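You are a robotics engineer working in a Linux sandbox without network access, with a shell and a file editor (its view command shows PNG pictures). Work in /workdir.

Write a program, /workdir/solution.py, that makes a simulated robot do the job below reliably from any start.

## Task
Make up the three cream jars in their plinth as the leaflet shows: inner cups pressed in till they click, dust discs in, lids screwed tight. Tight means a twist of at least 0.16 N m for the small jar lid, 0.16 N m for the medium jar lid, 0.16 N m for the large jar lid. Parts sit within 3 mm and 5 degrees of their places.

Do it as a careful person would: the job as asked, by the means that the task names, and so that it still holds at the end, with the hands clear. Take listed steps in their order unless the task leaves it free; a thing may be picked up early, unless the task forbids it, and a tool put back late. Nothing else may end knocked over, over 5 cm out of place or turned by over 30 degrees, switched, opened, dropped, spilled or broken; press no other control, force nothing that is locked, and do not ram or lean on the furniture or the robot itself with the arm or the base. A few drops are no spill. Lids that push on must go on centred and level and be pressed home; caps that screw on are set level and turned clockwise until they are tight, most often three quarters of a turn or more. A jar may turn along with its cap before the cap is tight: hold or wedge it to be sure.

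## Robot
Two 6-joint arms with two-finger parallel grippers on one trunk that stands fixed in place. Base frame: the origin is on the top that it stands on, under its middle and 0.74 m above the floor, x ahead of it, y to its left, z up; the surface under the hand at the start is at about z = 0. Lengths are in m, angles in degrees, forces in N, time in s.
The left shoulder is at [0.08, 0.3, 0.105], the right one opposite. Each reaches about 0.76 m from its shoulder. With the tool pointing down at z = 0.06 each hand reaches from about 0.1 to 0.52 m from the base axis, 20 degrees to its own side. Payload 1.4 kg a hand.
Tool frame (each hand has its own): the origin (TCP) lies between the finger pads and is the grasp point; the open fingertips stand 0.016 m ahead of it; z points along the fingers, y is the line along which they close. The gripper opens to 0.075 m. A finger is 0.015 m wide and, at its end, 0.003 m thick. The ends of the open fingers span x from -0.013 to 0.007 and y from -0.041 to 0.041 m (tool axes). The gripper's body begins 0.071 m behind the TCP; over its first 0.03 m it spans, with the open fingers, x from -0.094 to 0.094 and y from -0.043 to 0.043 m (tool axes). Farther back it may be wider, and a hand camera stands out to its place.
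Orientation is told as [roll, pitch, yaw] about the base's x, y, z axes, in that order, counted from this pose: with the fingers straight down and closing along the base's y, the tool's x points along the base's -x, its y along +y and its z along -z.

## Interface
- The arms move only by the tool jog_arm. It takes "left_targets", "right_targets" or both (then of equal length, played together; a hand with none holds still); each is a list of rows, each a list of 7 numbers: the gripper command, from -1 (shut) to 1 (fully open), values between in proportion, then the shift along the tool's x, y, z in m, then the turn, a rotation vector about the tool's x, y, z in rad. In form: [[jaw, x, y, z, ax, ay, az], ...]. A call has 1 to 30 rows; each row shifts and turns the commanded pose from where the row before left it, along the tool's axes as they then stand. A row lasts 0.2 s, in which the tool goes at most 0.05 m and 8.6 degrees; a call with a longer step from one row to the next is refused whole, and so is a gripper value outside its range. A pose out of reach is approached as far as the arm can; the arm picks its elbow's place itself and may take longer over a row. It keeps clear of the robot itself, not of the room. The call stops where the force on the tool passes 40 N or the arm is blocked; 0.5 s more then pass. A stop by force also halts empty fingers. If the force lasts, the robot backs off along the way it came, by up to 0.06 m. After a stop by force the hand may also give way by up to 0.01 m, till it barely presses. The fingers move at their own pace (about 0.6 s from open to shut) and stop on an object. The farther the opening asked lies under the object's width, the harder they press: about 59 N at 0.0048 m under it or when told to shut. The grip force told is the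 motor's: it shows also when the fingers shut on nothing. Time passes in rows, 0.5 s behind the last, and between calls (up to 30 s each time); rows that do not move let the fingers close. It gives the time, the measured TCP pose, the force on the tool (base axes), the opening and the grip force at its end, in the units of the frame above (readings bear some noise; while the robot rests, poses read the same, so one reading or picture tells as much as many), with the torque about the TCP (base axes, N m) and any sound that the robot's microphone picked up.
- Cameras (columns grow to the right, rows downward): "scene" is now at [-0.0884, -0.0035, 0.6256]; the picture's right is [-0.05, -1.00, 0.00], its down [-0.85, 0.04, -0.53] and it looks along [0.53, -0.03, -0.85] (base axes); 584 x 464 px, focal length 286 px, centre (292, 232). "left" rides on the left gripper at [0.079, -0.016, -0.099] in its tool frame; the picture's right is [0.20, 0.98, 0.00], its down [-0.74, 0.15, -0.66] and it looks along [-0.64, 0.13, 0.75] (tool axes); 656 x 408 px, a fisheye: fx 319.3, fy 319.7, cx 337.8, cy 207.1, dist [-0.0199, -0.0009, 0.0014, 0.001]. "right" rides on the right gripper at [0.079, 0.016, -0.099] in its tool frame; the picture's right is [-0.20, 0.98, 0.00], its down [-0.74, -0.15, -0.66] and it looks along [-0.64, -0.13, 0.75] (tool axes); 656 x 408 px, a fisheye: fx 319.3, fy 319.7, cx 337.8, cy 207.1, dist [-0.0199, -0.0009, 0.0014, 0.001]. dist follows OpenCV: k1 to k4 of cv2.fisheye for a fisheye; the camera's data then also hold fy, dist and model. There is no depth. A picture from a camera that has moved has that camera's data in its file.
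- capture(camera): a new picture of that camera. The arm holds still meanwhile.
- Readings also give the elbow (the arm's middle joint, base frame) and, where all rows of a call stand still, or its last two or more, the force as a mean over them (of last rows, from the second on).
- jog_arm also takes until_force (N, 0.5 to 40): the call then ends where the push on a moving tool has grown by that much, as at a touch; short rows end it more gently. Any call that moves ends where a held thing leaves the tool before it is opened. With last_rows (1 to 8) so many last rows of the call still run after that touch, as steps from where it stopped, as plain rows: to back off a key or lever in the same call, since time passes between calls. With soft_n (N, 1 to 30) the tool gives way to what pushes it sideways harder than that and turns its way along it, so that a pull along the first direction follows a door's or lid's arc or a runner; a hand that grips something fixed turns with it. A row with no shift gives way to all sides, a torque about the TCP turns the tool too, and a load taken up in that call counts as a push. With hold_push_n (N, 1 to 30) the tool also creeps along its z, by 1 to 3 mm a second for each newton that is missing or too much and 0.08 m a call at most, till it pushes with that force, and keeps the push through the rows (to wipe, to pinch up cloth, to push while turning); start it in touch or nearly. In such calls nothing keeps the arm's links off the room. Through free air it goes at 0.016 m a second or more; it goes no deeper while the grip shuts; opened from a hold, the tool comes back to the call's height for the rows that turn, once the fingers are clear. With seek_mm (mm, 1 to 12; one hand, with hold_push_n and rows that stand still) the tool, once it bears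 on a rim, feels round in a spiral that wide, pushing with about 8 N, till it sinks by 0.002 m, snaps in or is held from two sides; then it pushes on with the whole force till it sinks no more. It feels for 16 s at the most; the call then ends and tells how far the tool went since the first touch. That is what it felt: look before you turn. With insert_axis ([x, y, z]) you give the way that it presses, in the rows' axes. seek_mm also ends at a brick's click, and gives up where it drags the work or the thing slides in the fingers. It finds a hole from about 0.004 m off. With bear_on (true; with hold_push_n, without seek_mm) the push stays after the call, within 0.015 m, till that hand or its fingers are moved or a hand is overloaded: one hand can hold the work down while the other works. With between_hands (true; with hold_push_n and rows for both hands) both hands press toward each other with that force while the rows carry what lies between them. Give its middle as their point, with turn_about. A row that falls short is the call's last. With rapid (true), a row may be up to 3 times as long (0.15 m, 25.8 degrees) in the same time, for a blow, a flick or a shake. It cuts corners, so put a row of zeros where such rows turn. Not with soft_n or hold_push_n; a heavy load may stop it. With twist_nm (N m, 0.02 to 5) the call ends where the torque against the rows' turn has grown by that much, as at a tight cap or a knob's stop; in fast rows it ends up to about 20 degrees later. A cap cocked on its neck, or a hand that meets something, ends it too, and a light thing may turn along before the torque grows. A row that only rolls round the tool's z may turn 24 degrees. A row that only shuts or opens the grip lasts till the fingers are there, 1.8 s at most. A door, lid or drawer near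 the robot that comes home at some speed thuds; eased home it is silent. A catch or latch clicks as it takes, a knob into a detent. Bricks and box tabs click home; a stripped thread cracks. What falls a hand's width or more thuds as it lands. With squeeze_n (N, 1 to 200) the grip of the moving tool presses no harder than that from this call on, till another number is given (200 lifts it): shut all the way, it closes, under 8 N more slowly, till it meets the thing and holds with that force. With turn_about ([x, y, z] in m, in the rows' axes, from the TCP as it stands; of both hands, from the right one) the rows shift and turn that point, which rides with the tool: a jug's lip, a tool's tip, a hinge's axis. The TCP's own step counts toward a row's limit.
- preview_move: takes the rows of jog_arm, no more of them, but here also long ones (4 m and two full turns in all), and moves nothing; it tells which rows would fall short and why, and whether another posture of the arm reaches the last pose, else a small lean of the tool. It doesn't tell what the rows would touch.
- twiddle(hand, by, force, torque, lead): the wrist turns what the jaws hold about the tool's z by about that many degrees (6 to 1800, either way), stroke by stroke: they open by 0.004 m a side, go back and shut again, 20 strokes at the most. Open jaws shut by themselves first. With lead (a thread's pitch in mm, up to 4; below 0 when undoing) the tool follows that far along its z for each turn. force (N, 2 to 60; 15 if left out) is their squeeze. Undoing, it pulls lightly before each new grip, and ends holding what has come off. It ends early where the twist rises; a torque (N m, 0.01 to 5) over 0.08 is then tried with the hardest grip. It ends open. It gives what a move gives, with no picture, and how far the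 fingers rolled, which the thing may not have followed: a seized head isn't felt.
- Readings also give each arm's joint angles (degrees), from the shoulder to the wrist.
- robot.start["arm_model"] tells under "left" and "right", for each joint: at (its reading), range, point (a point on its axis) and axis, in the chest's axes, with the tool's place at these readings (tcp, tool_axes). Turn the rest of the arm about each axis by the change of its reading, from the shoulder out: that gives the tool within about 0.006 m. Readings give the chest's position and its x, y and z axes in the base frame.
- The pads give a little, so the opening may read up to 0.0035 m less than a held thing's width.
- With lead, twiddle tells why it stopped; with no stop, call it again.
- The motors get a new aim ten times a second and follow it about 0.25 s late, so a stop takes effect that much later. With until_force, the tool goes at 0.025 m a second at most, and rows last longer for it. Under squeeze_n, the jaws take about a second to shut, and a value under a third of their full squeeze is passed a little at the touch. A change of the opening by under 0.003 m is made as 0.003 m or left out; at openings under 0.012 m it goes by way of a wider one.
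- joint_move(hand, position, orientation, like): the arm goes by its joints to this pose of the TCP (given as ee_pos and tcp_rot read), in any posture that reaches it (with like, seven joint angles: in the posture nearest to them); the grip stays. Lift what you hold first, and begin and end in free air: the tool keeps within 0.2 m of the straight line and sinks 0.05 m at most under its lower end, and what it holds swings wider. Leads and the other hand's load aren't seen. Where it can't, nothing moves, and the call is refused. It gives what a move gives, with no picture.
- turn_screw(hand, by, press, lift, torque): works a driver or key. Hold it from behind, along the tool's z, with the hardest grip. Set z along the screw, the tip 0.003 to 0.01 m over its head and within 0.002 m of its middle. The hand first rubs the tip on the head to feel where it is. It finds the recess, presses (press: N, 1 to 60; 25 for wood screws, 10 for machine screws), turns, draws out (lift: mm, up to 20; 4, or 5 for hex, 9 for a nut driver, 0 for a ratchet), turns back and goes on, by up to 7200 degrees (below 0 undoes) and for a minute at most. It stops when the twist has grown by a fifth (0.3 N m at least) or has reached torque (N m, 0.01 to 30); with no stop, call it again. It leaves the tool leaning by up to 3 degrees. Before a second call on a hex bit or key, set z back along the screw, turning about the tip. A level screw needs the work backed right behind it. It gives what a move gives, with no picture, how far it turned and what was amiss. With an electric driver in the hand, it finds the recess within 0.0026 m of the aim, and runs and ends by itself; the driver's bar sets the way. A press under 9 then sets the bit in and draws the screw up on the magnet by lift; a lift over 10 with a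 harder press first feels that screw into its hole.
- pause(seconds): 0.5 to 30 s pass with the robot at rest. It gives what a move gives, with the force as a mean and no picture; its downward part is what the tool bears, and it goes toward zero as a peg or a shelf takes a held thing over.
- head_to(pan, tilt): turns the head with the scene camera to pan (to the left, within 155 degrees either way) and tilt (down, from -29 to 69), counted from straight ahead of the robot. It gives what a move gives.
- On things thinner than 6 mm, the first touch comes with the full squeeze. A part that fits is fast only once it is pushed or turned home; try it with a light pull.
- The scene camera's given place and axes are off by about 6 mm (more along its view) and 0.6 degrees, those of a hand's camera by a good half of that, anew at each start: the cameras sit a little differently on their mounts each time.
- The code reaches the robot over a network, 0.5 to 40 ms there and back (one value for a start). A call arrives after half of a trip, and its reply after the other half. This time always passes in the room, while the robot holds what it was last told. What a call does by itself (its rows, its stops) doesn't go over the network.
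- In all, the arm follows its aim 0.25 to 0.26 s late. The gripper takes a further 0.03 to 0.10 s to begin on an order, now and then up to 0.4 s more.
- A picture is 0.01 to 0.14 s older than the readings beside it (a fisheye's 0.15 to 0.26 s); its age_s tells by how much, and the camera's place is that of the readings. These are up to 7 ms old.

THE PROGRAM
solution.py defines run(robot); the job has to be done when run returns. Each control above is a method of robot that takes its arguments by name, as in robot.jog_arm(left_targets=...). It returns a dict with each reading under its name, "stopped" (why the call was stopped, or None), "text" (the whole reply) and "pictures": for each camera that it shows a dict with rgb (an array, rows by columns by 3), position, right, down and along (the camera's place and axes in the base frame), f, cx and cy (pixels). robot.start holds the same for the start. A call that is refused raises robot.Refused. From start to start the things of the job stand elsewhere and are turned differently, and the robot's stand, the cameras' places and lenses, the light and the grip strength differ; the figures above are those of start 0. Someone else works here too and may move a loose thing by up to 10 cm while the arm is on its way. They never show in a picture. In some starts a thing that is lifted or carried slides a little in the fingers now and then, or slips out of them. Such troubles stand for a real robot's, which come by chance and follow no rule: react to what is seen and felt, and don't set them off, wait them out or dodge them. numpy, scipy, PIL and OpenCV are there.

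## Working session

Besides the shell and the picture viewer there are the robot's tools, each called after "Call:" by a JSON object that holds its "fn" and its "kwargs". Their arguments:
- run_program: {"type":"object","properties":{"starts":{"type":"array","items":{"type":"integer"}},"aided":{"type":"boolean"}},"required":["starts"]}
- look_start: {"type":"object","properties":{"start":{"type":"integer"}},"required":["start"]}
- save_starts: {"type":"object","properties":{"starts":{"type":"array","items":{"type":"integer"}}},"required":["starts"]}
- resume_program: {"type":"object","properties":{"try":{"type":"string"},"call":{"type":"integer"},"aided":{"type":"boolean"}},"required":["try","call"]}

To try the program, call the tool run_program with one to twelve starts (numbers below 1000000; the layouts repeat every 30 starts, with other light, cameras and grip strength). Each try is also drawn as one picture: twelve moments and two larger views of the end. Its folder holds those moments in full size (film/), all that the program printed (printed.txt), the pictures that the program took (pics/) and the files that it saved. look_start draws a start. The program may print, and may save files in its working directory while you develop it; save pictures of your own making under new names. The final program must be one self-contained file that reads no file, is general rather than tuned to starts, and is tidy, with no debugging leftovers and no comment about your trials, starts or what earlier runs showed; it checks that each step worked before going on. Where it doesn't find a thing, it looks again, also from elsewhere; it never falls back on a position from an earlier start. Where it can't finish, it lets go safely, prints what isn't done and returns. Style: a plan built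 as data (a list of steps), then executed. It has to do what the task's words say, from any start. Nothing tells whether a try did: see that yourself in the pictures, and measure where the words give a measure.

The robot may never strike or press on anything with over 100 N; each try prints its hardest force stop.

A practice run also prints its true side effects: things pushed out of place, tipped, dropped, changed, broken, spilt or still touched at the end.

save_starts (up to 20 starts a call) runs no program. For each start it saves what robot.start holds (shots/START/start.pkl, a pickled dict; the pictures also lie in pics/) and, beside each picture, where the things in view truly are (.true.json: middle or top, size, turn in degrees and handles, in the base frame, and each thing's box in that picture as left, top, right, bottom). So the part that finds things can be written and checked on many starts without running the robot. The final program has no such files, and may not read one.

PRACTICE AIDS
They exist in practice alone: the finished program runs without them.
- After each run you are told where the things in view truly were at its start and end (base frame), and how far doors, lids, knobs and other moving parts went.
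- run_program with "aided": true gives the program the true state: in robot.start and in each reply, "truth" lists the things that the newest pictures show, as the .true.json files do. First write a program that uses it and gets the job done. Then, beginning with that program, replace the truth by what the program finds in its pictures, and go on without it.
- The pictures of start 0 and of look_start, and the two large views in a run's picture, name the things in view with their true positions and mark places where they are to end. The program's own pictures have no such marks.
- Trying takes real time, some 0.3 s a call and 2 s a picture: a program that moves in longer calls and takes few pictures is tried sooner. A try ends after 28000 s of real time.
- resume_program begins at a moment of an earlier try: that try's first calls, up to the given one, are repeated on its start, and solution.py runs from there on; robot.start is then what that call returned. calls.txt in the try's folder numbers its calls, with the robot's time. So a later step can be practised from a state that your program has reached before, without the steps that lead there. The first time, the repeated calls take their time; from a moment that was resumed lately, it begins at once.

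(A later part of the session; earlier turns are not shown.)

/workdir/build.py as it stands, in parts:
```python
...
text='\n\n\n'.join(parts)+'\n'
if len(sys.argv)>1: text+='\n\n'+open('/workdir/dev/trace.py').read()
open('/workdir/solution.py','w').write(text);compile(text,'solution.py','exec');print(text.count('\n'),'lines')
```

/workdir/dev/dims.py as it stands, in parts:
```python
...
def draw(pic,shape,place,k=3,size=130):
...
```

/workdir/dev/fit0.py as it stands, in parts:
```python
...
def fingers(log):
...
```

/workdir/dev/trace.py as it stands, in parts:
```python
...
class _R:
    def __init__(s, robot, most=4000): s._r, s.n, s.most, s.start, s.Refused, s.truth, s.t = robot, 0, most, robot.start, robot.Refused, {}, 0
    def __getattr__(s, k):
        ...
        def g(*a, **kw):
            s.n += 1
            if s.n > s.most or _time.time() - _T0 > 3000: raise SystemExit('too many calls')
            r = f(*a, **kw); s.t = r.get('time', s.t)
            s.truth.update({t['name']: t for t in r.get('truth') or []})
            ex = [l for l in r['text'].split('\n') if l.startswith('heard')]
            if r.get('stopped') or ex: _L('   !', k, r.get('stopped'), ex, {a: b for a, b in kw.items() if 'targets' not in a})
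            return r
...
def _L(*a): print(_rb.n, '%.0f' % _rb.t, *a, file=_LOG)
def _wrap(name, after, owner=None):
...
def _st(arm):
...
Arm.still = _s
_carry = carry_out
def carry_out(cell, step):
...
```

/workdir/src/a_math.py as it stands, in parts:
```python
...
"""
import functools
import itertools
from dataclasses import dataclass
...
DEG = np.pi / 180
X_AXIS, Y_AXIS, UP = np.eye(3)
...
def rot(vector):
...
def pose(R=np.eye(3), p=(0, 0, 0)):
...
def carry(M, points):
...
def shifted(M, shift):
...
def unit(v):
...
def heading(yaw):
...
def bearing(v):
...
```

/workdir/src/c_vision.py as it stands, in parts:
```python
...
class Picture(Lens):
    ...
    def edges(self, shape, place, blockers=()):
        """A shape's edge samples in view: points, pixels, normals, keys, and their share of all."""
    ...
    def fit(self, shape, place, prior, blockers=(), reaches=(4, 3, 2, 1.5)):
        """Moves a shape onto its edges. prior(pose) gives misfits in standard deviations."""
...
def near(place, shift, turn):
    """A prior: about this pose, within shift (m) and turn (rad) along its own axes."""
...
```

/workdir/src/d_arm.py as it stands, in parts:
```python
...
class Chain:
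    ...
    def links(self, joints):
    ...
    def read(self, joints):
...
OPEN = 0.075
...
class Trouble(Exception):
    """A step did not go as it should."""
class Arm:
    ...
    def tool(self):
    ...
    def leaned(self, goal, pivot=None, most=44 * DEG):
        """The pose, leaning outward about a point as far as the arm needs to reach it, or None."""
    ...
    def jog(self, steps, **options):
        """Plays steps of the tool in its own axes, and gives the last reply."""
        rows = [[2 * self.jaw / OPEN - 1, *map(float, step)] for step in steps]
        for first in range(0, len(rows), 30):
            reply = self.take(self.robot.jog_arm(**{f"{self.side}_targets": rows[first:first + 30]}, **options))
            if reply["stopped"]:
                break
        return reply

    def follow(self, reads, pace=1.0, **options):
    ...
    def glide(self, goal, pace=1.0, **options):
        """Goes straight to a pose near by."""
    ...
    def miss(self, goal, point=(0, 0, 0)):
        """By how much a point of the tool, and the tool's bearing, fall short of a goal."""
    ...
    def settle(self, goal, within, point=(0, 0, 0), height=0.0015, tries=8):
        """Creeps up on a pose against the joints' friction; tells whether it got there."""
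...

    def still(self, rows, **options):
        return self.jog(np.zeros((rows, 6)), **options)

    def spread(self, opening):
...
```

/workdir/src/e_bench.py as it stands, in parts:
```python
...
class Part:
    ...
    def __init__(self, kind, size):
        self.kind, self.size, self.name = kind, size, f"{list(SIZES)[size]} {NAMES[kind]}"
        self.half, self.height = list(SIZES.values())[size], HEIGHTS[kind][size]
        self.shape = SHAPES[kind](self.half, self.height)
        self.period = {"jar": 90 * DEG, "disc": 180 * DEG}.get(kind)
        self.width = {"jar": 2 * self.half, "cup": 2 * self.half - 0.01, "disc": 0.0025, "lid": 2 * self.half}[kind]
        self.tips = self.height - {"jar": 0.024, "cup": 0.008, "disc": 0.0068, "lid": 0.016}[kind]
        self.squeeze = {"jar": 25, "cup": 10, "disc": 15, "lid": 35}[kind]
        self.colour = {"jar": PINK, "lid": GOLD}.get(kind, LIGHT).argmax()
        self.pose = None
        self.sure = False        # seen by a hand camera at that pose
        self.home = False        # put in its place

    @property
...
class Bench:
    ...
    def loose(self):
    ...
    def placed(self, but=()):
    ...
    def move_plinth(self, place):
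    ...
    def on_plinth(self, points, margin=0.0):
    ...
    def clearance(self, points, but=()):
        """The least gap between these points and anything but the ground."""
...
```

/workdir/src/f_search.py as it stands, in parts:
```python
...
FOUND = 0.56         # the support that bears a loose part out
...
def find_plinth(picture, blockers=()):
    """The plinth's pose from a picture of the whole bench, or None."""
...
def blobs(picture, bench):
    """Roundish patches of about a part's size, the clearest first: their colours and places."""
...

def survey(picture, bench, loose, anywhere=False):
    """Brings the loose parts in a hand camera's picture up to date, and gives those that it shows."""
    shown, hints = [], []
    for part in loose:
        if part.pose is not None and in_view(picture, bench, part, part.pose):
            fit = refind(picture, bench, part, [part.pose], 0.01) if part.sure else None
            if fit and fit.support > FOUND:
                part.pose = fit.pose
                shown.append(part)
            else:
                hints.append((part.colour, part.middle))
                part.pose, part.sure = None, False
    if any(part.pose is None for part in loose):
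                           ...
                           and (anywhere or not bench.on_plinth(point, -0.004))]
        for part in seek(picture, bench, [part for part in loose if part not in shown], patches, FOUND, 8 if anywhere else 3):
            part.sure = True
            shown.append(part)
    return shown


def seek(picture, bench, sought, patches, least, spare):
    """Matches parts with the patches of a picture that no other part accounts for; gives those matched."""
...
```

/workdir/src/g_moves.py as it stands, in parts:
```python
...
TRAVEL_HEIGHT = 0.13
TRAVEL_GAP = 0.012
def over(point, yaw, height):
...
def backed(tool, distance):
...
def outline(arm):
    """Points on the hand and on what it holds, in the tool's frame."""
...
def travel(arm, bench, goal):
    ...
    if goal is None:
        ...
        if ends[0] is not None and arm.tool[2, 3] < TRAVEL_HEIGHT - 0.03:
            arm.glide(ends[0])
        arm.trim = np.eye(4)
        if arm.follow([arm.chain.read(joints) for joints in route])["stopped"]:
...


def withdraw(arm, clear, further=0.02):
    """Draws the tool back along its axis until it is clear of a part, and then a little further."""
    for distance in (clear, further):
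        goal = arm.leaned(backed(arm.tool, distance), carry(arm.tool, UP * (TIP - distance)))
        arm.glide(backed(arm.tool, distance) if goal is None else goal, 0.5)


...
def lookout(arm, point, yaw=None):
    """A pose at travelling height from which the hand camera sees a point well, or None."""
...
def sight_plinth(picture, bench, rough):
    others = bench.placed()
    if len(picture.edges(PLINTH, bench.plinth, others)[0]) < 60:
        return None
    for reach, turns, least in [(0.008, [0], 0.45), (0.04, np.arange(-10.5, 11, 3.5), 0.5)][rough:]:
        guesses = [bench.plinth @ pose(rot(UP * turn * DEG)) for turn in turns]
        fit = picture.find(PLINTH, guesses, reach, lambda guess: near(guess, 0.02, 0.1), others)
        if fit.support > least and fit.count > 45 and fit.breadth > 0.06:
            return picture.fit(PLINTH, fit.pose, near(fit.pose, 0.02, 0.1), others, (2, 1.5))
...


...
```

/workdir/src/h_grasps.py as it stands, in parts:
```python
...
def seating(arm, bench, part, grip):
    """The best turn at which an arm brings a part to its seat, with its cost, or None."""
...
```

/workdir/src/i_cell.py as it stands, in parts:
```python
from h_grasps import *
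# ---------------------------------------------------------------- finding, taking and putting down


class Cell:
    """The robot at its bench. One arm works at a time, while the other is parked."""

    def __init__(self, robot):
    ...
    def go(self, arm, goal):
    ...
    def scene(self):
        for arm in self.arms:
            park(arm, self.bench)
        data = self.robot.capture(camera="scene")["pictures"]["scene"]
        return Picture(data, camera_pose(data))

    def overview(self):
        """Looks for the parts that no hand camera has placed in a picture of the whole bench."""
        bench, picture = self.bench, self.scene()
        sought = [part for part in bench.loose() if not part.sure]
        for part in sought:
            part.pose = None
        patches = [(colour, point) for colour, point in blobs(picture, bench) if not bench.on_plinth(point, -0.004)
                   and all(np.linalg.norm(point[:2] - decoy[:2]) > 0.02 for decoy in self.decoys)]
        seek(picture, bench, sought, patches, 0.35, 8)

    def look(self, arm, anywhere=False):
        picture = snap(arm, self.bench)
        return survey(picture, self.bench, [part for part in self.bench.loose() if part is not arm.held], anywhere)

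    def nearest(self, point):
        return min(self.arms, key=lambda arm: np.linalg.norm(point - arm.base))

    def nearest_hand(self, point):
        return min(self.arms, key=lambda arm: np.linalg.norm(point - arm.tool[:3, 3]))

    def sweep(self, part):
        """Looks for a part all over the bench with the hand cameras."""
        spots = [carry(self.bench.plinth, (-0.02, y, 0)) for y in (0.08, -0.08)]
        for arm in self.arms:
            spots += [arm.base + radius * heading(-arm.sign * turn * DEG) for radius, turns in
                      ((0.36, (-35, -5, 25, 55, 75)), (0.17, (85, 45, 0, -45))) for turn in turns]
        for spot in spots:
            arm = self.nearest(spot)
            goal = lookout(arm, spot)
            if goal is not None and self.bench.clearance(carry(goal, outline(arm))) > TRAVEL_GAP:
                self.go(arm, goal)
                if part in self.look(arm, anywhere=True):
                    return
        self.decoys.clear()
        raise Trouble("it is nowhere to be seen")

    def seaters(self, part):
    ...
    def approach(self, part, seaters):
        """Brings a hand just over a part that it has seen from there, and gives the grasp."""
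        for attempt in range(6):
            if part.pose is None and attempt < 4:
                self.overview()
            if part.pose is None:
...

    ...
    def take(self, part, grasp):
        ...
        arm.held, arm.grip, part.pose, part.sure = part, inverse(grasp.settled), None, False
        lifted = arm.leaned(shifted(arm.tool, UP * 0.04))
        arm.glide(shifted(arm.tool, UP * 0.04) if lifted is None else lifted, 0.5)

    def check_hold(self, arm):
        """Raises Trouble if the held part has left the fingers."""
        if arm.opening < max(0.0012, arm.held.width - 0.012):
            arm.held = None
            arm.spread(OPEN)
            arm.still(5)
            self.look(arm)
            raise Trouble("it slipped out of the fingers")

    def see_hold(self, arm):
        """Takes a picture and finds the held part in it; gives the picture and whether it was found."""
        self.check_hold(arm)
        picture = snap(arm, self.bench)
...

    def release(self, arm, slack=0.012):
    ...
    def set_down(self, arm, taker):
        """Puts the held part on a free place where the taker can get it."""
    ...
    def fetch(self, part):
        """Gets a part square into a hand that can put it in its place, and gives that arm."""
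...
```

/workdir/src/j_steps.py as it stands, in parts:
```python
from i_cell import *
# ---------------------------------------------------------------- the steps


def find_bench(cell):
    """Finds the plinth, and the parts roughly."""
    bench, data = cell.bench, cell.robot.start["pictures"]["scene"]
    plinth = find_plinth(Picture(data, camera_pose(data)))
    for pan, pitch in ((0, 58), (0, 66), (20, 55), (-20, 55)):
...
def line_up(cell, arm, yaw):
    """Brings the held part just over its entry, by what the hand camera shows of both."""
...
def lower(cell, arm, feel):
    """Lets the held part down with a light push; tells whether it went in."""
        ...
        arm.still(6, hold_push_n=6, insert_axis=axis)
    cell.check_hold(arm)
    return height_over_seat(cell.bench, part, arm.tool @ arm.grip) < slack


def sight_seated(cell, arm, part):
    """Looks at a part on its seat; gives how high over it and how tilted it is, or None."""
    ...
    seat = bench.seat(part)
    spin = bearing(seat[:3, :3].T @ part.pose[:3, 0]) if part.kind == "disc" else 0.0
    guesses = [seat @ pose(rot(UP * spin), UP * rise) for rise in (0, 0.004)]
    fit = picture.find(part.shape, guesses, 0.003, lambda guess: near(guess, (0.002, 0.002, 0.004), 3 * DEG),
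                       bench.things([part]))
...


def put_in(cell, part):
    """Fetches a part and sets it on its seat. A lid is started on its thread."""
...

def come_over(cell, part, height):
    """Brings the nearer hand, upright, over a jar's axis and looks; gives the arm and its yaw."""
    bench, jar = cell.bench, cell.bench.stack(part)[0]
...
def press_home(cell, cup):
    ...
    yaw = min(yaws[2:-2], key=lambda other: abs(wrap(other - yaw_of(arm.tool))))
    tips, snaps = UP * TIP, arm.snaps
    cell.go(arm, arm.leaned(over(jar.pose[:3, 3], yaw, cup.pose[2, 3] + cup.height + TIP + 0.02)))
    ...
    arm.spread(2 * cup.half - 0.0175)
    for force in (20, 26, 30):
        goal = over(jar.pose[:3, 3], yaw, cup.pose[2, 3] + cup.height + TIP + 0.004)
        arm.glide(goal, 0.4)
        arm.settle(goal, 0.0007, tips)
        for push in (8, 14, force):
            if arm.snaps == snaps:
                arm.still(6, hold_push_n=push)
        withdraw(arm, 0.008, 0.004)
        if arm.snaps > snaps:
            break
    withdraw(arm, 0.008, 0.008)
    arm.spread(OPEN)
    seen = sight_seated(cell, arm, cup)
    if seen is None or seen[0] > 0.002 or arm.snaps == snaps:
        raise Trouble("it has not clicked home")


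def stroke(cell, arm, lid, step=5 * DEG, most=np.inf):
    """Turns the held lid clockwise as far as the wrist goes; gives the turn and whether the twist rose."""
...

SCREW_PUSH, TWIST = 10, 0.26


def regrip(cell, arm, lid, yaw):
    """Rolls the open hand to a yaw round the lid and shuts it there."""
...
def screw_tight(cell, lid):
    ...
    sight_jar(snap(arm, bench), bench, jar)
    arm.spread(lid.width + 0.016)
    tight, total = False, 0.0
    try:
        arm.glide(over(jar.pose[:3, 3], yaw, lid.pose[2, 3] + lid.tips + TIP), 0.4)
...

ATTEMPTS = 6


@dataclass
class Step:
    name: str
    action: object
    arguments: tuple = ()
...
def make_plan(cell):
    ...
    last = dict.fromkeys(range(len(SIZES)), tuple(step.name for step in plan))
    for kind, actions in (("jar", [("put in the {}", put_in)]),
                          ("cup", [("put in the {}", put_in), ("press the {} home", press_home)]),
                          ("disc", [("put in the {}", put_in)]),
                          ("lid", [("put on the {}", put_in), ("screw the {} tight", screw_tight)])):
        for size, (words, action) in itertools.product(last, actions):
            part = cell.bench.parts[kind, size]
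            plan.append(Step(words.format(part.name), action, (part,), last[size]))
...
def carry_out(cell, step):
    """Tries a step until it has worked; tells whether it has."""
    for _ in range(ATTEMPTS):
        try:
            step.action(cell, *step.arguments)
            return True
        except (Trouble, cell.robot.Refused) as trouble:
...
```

```bash
cd /workdir && cat > /tmp/p1.py <<'EOF'
import re
def sub(f, old, new, n=1):
    p='/workdir/src/'+f; s=open(p).read()
    assert s.count(old)>=1, (f, old)
    assert n!=1 or s.count(old)==1, (f, old, s.count(old))
    open(p,'w').write(s.replace(old,new))
EOF
cat > /tmp/e1.py <<'EOF'
exec(open('/tmp/p1.py').read())
# ---- arm
sub('d_arm.py','''            if reply["stopped"]:
                break
        return reply
''','''            if self.held and "left the tool" in (reply["stopped"] or ""):
                self.lose()
            if reply["stopped"]:
                break
        return reply

    def lose(self):
        """Notes where the held part left the fingers."""
        part, self.held = self.held, None
        part.trace = carry(self.tool @ self.grip, part.shape.middle)
        self.spread(part.width + 0.012)
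        raise Trouble("it slipped out of the fingers")

    def check_hold(self):
        if self.opening < max(0.0012, self.held.width - 0.012):
            self.lose()

    def masks(self, eye, point):
        """Whether the arm stands between an eye and a point."""
        joints = self.chain.links(self.joints)[1]
        bones = np.vstack([np.linspace(a, b, 8) for a, b in zip([self.base, *joints], joints)])
        return np.linalg.norm(np.cross(bones - eye, unit(point - eye)), axis=1).min() < 0.04
''')
sub('d_arm.py','''    def still(self, rows, **options):
''','''    def draw(self, goal):
        """Goes to a pose near by, and keeps on till the soft joints have followed."""
        way = unit(self.miss(goal)[0])
        for _ in range(4):
            if self.glide(goal, 0.5)["stopped"] or self.miss(goal)[0] @ way < 0.003:
                break

    def ease(self):
        """Takes off the push that the soft joints keep from a press."""
        self.still(12, hold_push_n=1)

    def still(self, rows, **options):
''')
sub('e_bench.py','''        self.home = False        # put in its place
''','''        self.trace = None        # where it left a hand, till it has been looked for there
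        self.home = False        # put in its place
        self.clicked = False
        self.sweeps = 0
''')
sub('g_moves.py','''    for distance in (clear, further):
        goal = arm.leaned(backed(arm.tool, distance), carry(arm.tool, UP * (TIP - distance)))
        arm.glide(backed(arm.tool, distance) if goal is None else goal, 0.5)
''','''    for distance, go in ((clear, arm.draw), (further, arm.glide)):
        goal = arm.leaned(backed(arm.tool, distance), carry(arm.tool, UP * (TIP - distance)))
        go(backed(arm.tool, distance) if goal is None else goal)
''')
sub('g_moves.py','''            arm.glide(ends[0])
''','''            arm.draw(ends[0])
''')
sub('g_moves.py','''    if len(picture.edges(PLINTH, bench.plinth, others)[0]) < 60:
        return None
    for reach, turns, least in [(0.008, [0], 0.45), (0.04, np.arange(-10.5, 11, 3.5), 0.5)][rough:]:
''','''    if len(picture.edges(PLINTH, bench.plinth, others)[0]) < 45:
        return None
    for reach, turns, least, count in [(0.006, [0], 0.45, 32), (0.04, np.arange(-10.5, 11, 3.5), 0.5, 55)][rough:]:
''')
sub('g_moves.py','fit.count > 45 and','fit.count > count and')
# ---- search
sub('f_search.py','''def survey(picture, bench, loose, anywhere=False):
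    """Brings the loose parts in a hand camera's picture up to date, and gives those that it shows."""
    shown, hints = [], []
''','''def survey(picture, bench, loose, anywhere=False):
    """Brings the loose parts in a hand camera's picture up to date, and gives those that it shows."""
    shown, hints = [], [(part.colour, part.trace) for part in loose if part.trace is not None]
''')
sub('f_search.py','''        for part in seek(picture, bench, [part for part in loose if part not in shown], patches, FOUND, 8 if anywhere else 3):
''','''        sought = [part for part in loose if not part.sure]
        for part in seek(picture, bench, sought, patches, FOUND, 8 if anywhere else 3):
''')
# ---- cell
sub('i_cell.py','''    def overview(self):
        """Looks for the parts that no hand camera has placed in a picture of the whole bench."""
        bench, picture = self.bench, self.scene()
        sought = [part for part in bench.loose() if not part.sure]
        for part in sought:
            part.pose = None
        patches = [(colour, point) for colour, point in blobs(picture, bench) if not bench.on_plinth(point, -0.004)
                   and all(np.linalg.norm(point[:2] - decoy[:2]) > 0.02 for decoy in self.decoys)]
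        seek(picture, bench, sought, patches, 0.35, 8)
''','''    def overview(self):
        """Looks in a picture of the whole bench for the parts that no hand camera has placed."""
        bench, picture = self.bench, self.scene()
        sought = [part for part in bench.loose() if not part.sure]
        for part in sought:
            part.pose = None
        patches = [(colour, point) for colour, point in blobs(picture, bench) if not bench.on_plinth(point, -0.004)
                   and not any(arm.masks(picture.camera[:3, 3], point) for arm in self.arms)
                   and all(np.linalg.norm(point[:2] - decoy[:2]) > 0.02 for decoy in self.decoys)]
        seek(picture, bench, sought, patches, 0.35, 8)

    def check_plinth(self):
        """Looks whether the plinth has been moved."""
        picture, plinth = self.scene(), self.bench.plinth
        if picture.fit(PLINTH, plinth, near(plinth, 0.004, DEG), self.bench.placed()).support < 0.3:
            found = find_plinth(picture)
            if found is not None:
                self.bench.move_plinth(found)
''')
sub('i_cell.py','''    def sweep(self, part):
        """Looks for a part all over the bench with the hand cameras."""
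        spots = [carry(self.bench.plinth, (-0.02, y, 0)) for y in (0.08, -0.08)]
        for arm in self.arms:
            spots += [arm.base + radius * heading(-arm.sign * turn * DEG) for radius, turns in
                      ((0.36, (-35, -5, 25, 55, 75)), (0.17, (85, 45, 0, -45))) for turn in turns]
        for spot in spots:
            arm = self.nearest(spot)
            goal = lookout(arm, spot)
            if goal is not None and self.bench.clearance(carry(goal, outline(arm))) > TRAVEL_GAP:
                self.go(arm, goal)
                if part in self.look(arm, anywhere=True):
                    return
        self.decoys.clear()
        raise Trouble("it is nowhere to be seen")
''','''    def look_over(self, spot):
        """Brings the nearer hand camera to bear on a place; gives the arm, or None where it can't."""
        arm = self.nearest(spot)
        goal = lookout(arm, spot)
        if goal is None or self.bench.clearance(carry(goal, outline(arm))) < TRAVEL_GAP:
            return None
        self.go(arm, goal)
        if arm.jaw < OPEN:
            arm.spread(OPEN)
        return arm

    def look_for(self, part, spots):
        for spot in spots:
            arm = self.look_over(spot)
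            if arm and part in self.look(arm, anywhere=True):
                return

    def sweep(self, part):
        """Looks for a part all over the bench with the hand cameras."""
        spots = [carry(self.bench.plinth, (-0.02, y, 0)) for y in (0.08, -0.08)]
        for arm in self.arms:
            spots += [arm.base + radius * heading(-arm.sign * turn * DEG) for radius, turns in
                      ((0.36, (-35, -5, 25, 55, 75)), (0.17, (85, 45, 0, -45))) for turn in turns]
        part.sweeps += 1
        self.look_for(part, spots if part.sweeps <= MOST_SWEEPS else [])
        if part.pose is None:
            self.decoys.clear()
            raise Trouble("it is nowhere to be seen")
''')
sub('i_cell.py','''        for attempt in range(6):
            if part.pose is None and attempt < 4:
''','''        if part.pose is None and part.trace is not None:
            self.look_for(part, [part.trace])
        part.trace = None
        for attempt in range(6):
            if part.pose is None and attempt < 4:
''')
sub('i_cell.py','''        lifted = arm.leaned(shifted(arm.tool, UP * 0.04))
        arm.glide(shifted(arm.tool, UP * 0.04) if lifted is None else lifted, 0.5)

    def check_hold(self, arm):
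        """Raises Trouble if the held part has left the fingers."""
        if arm.opening < max(0.0012, arm.held.width - 0.012):
            arm.held = None
            arm.spread(OPEN)
            arm.still(5)
            self.look(arm)
            raise Trouble("it slipped out of the fingers")
''','''        lifted = arm.leaned(shifted(arm.tool, UP * 0.04))
        arm.draw(shifted(arm.tool, UP * 0.04) if lifted is None else lifted)
''')
sub('i_cell.py','self.check_hold(arm)','arm.check_hold()',0)
sub('j_steps.py','cell.check_hold(arm)','arm.check_hold()',0)
sub('i_cell.py','''        for arm in self.arms:
            if arm.held is not None:
                try:
                    arm.check_hold()
                    self.set_down(arm, arm)
                except Trouble:
                    pass
''','''        for arm, _ in itertools.product(self.arms, range(3)):
            if arm.held is not None:
                with contextlib.suppress(Trouble):
                    arm.check_hold()
                    self.set_down(arm, arm)
        for arm in self.arms:
            if arm.tool[2, 3] < TRAVEL_HEIGHT - 0.03:
                withdraw(arm, 0.02, 0.01)
''')
sub('i_cell.py','''putting down


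class Cell:''','''putting down

MOST_SWEEPS = 2


class Cell:''')
sub('a_math.py','import functools\n','import contextlib\nimport functools\n')
# ---- steps
sub('j_steps.py','''    spin = bearing(seat[:3, :3].T @ part.pose[:3, 0]) if part.kind == "disc" else 0.0
    guesses = [seat @ pose(rot(UP * spin), UP * rise) for rise in (0, 0.004)]
''','''    spins = [0.0]
    if part.kind == "disc":
        spins = np.arange(0, 180, 15) * DEG if part.pose is None else [bearing(seat[:3, :3].T @ part.pose[:3, 0])]
    guesses = [seat @ pose(rot(UP * spin), UP * rise) for spin in spins for rise in (0, 0.004)]
''')
old=open('/workdir/src/j_steps.py').read()
a=old.index('def put_in(cell, part):'); b=old.index('def come_over(')
new='''def sits_right(cell, arm, part):
    """Looks whether a part is on its seat, and notes it if so."""
    seen = sight_seated(cell, arm, part)
    most = {"jar": 0.002, "cup": 0.012, "disc": 0.0022, "lid": 0.0065}[part.kind]
    if seen is not None and seen[0] < most and seen[1] < 4.5 * DEG:
        part.home, part.trace = True, None
        if part.kind == "jar":
            part.pose = cell.bench.seat(part)
    return part.home


def put_in(cell, part):
    """Fetches a part and sets it on its seat. A lid is started on its thread."""
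    seat = cell.bench.seat(part)[:3, 3]
    if part.trace is not None and np.linalg.norm(part.trace[:2] - seat[:2]) < 0.03:
        arm = cell.look_over(seat)
        if arm and sits_right(cell, arm, part):
            return
    arm = cell.fetch(part)
    snaps = arm.snaps
    for attempt in range(4):
        option = seating(arm, cell.bench, part, arm.grip)
        if option is None:
            raise Trouble("its place is out of reach")
        line_up(cell, arm, option[1])
        if lower(cell, arm, feel=attempt >= 2):
            break
        arm.draw(backed(arm.tool, 0.015))
    else:
        raise Trouble("it does not go in")
    if part.kind == "lid":
        stroke(cell, arm, part)
        arm.ease()
    cell.release(arm)
    part.trace, part.clicked = part.middle, arm.snaps > snaps
    arm.spread(OPEN)
    if not sits_right(cell, arm, part):
        raise Trouble("it does not sit right")


'''
open('/workdir/src/j_steps.py','w').write(old[:a]+new+old[b:])
sub('j_steps.py','''    for force in (20, 26, 30):
        goal = over(jar.pose[:3, 3], yaw, cup.pose[2, 3] + cup.height + TIP + 0.004)
        arm.glide(goal, 0.4)
        arm.settle(goal, 0.0007, tips)
        for push in (8, 14, force):
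            if arm.snaps == snaps:
                arm.still(6, hold_push_n=push)
        withdraw(arm, 0.008, 0.004)
        if arm.snaps > snaps:
            break
    withdraw(arm, 0.008, 0.008)
    arm.spread(OPEN)
    seen = sight_seated(cell, arm, cup)
    if seen is None or seen[0] > 0.002 or arm.snaps == snaps:
        raise Trouble("it has not clicked home")
''','''    goal = over(jar.pose[:3, 3], yaw, cup.pose[2, 3] + cup.height + TIP + 0.004)
    arm.glide(goal, 0.4)
    arm.settle(goal, 0.0007, UP * TIP)
    arm.still(4, hold_push_n=6)
    for push in PRESSES[:2] if cup.clicked else PRESSES:
        arm.still(3, hold_push_n=push)
        if arm.snaps > snaps:
            cup.clicked = True
            break
    arm.ease()
    withdraw(arm, 0.012, 0.012)
    arm.spread(OPEN)
    seen = sight_seated(cell, arm, cup)
    if not cup.clicked or seen is None or seen[0] > 0.0025:
        raise Trouble("it has not clicked home")
''')
sub('j_steps.py','tips, snaps = UP * TIP, arm.snaps','snaps = arm.snaps')
sub('j_steps.py','''SCREW_PUSH, TWIST = 10, 0.26


''','')
sub('j_steps.py','''the steps

''','''the steps

PRESSES = (12, 18, 24, 28, 30, 30, 30, 30, 30)     # N, asked in turn of a press on a cup
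SCREW_PUSH = 10                                    # N
TWIST = 0.26                                       # N m over the thread's own friction

''')
sub('j_steps.py','''"""Brings the nearer hand, upright, over a jar's axis and looks; gives the arm and its yaw."""''','''"""The arm that best works upright over a part's jar, and the yaws at which it can."""''')
sub('j_steps.py','come_over','worker_for',0)
sub('j_steps.py','''            arm.spread(lid.width + 0.016)
            total += turn
''','''            arm.ease()
            arm.spread(lid.width + 0.016)
            total += turn
''')
sub('j_steps.py','''    for kind, actions in (("jar", [("put in the {}", put_in)]),
                          ("cup", [("put in the {}", put_in), ("press the {} home", press_home)]),
                          ("disc", [("put in the {}", put_in)]),
                          ("lid", [("put on the {}", put_in), ("screw the {} tight", screw_tight)])):
        for size, (words, action) in itertools.product(last, actions):
''','''    for kind, sizes, actions in LEAFLET_STEPS:
        for size, (words, action) in itertools.product(sizes, actions):
''')
sub('j_steps.py','''ATTEMPTS = 6
''','''ATTEMPTS = 6
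# Large parts go in first, so that none can fall into a wider jar; lids go on where fewest stand beside.
LEAFLET_STEPS = [("jar", (2, 1, 0), [("put in the {}", put_in)]),
                 ("cup", (2, 1, 0), [("put in the {}", put_in), ("press the {} home", press_home)]),
                 ("disc", (2, 1, 0), [("put in the {}", put_in)]),
                 ("lid", (0, 1, 2), [("put on the {}", put_in), ("screw the {} tight", screw_tight)])]
''')
sub('j_steps.py','''    for _ in range(ATTEMPTS):
        try:
            step.action(cell, *step.arguments)
''','''    for attempt in range(ATTEMPTS):
        try:
            if attempt > 1 and step.needs:
                cell.check_plinth()
            step.action(cell, *step.arguments)
''')
EOF
python3 /tmp/e1.py && python3 - <<'EOF'
p='/workdir/dev/trace.py';s=open(p).read()
s=s.replace("most=4000","most=5000").replace("_T0 > 3000","_T0 > 3600")
s=s.replace("_carry = carry_out","_wrap('ease', lambda r, a: _L('  eased', _st(a)), Arm)\n_wrap('release', lambda r, c, a, *x: _L('  released', _st(a)), Cell)\n_wrap('lose', lambda r, a: None, Arm)\n_wrap('take', lambda r, c, p, g: None, Cell)\n_carry = carry_out")
open(p,'w').write(s)
EOF
python3 build.py dev && python3 -m pyflakes solution.py 2>&1 | head
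```

```text
2034 lines
python3.13: No module named pyflakes
```

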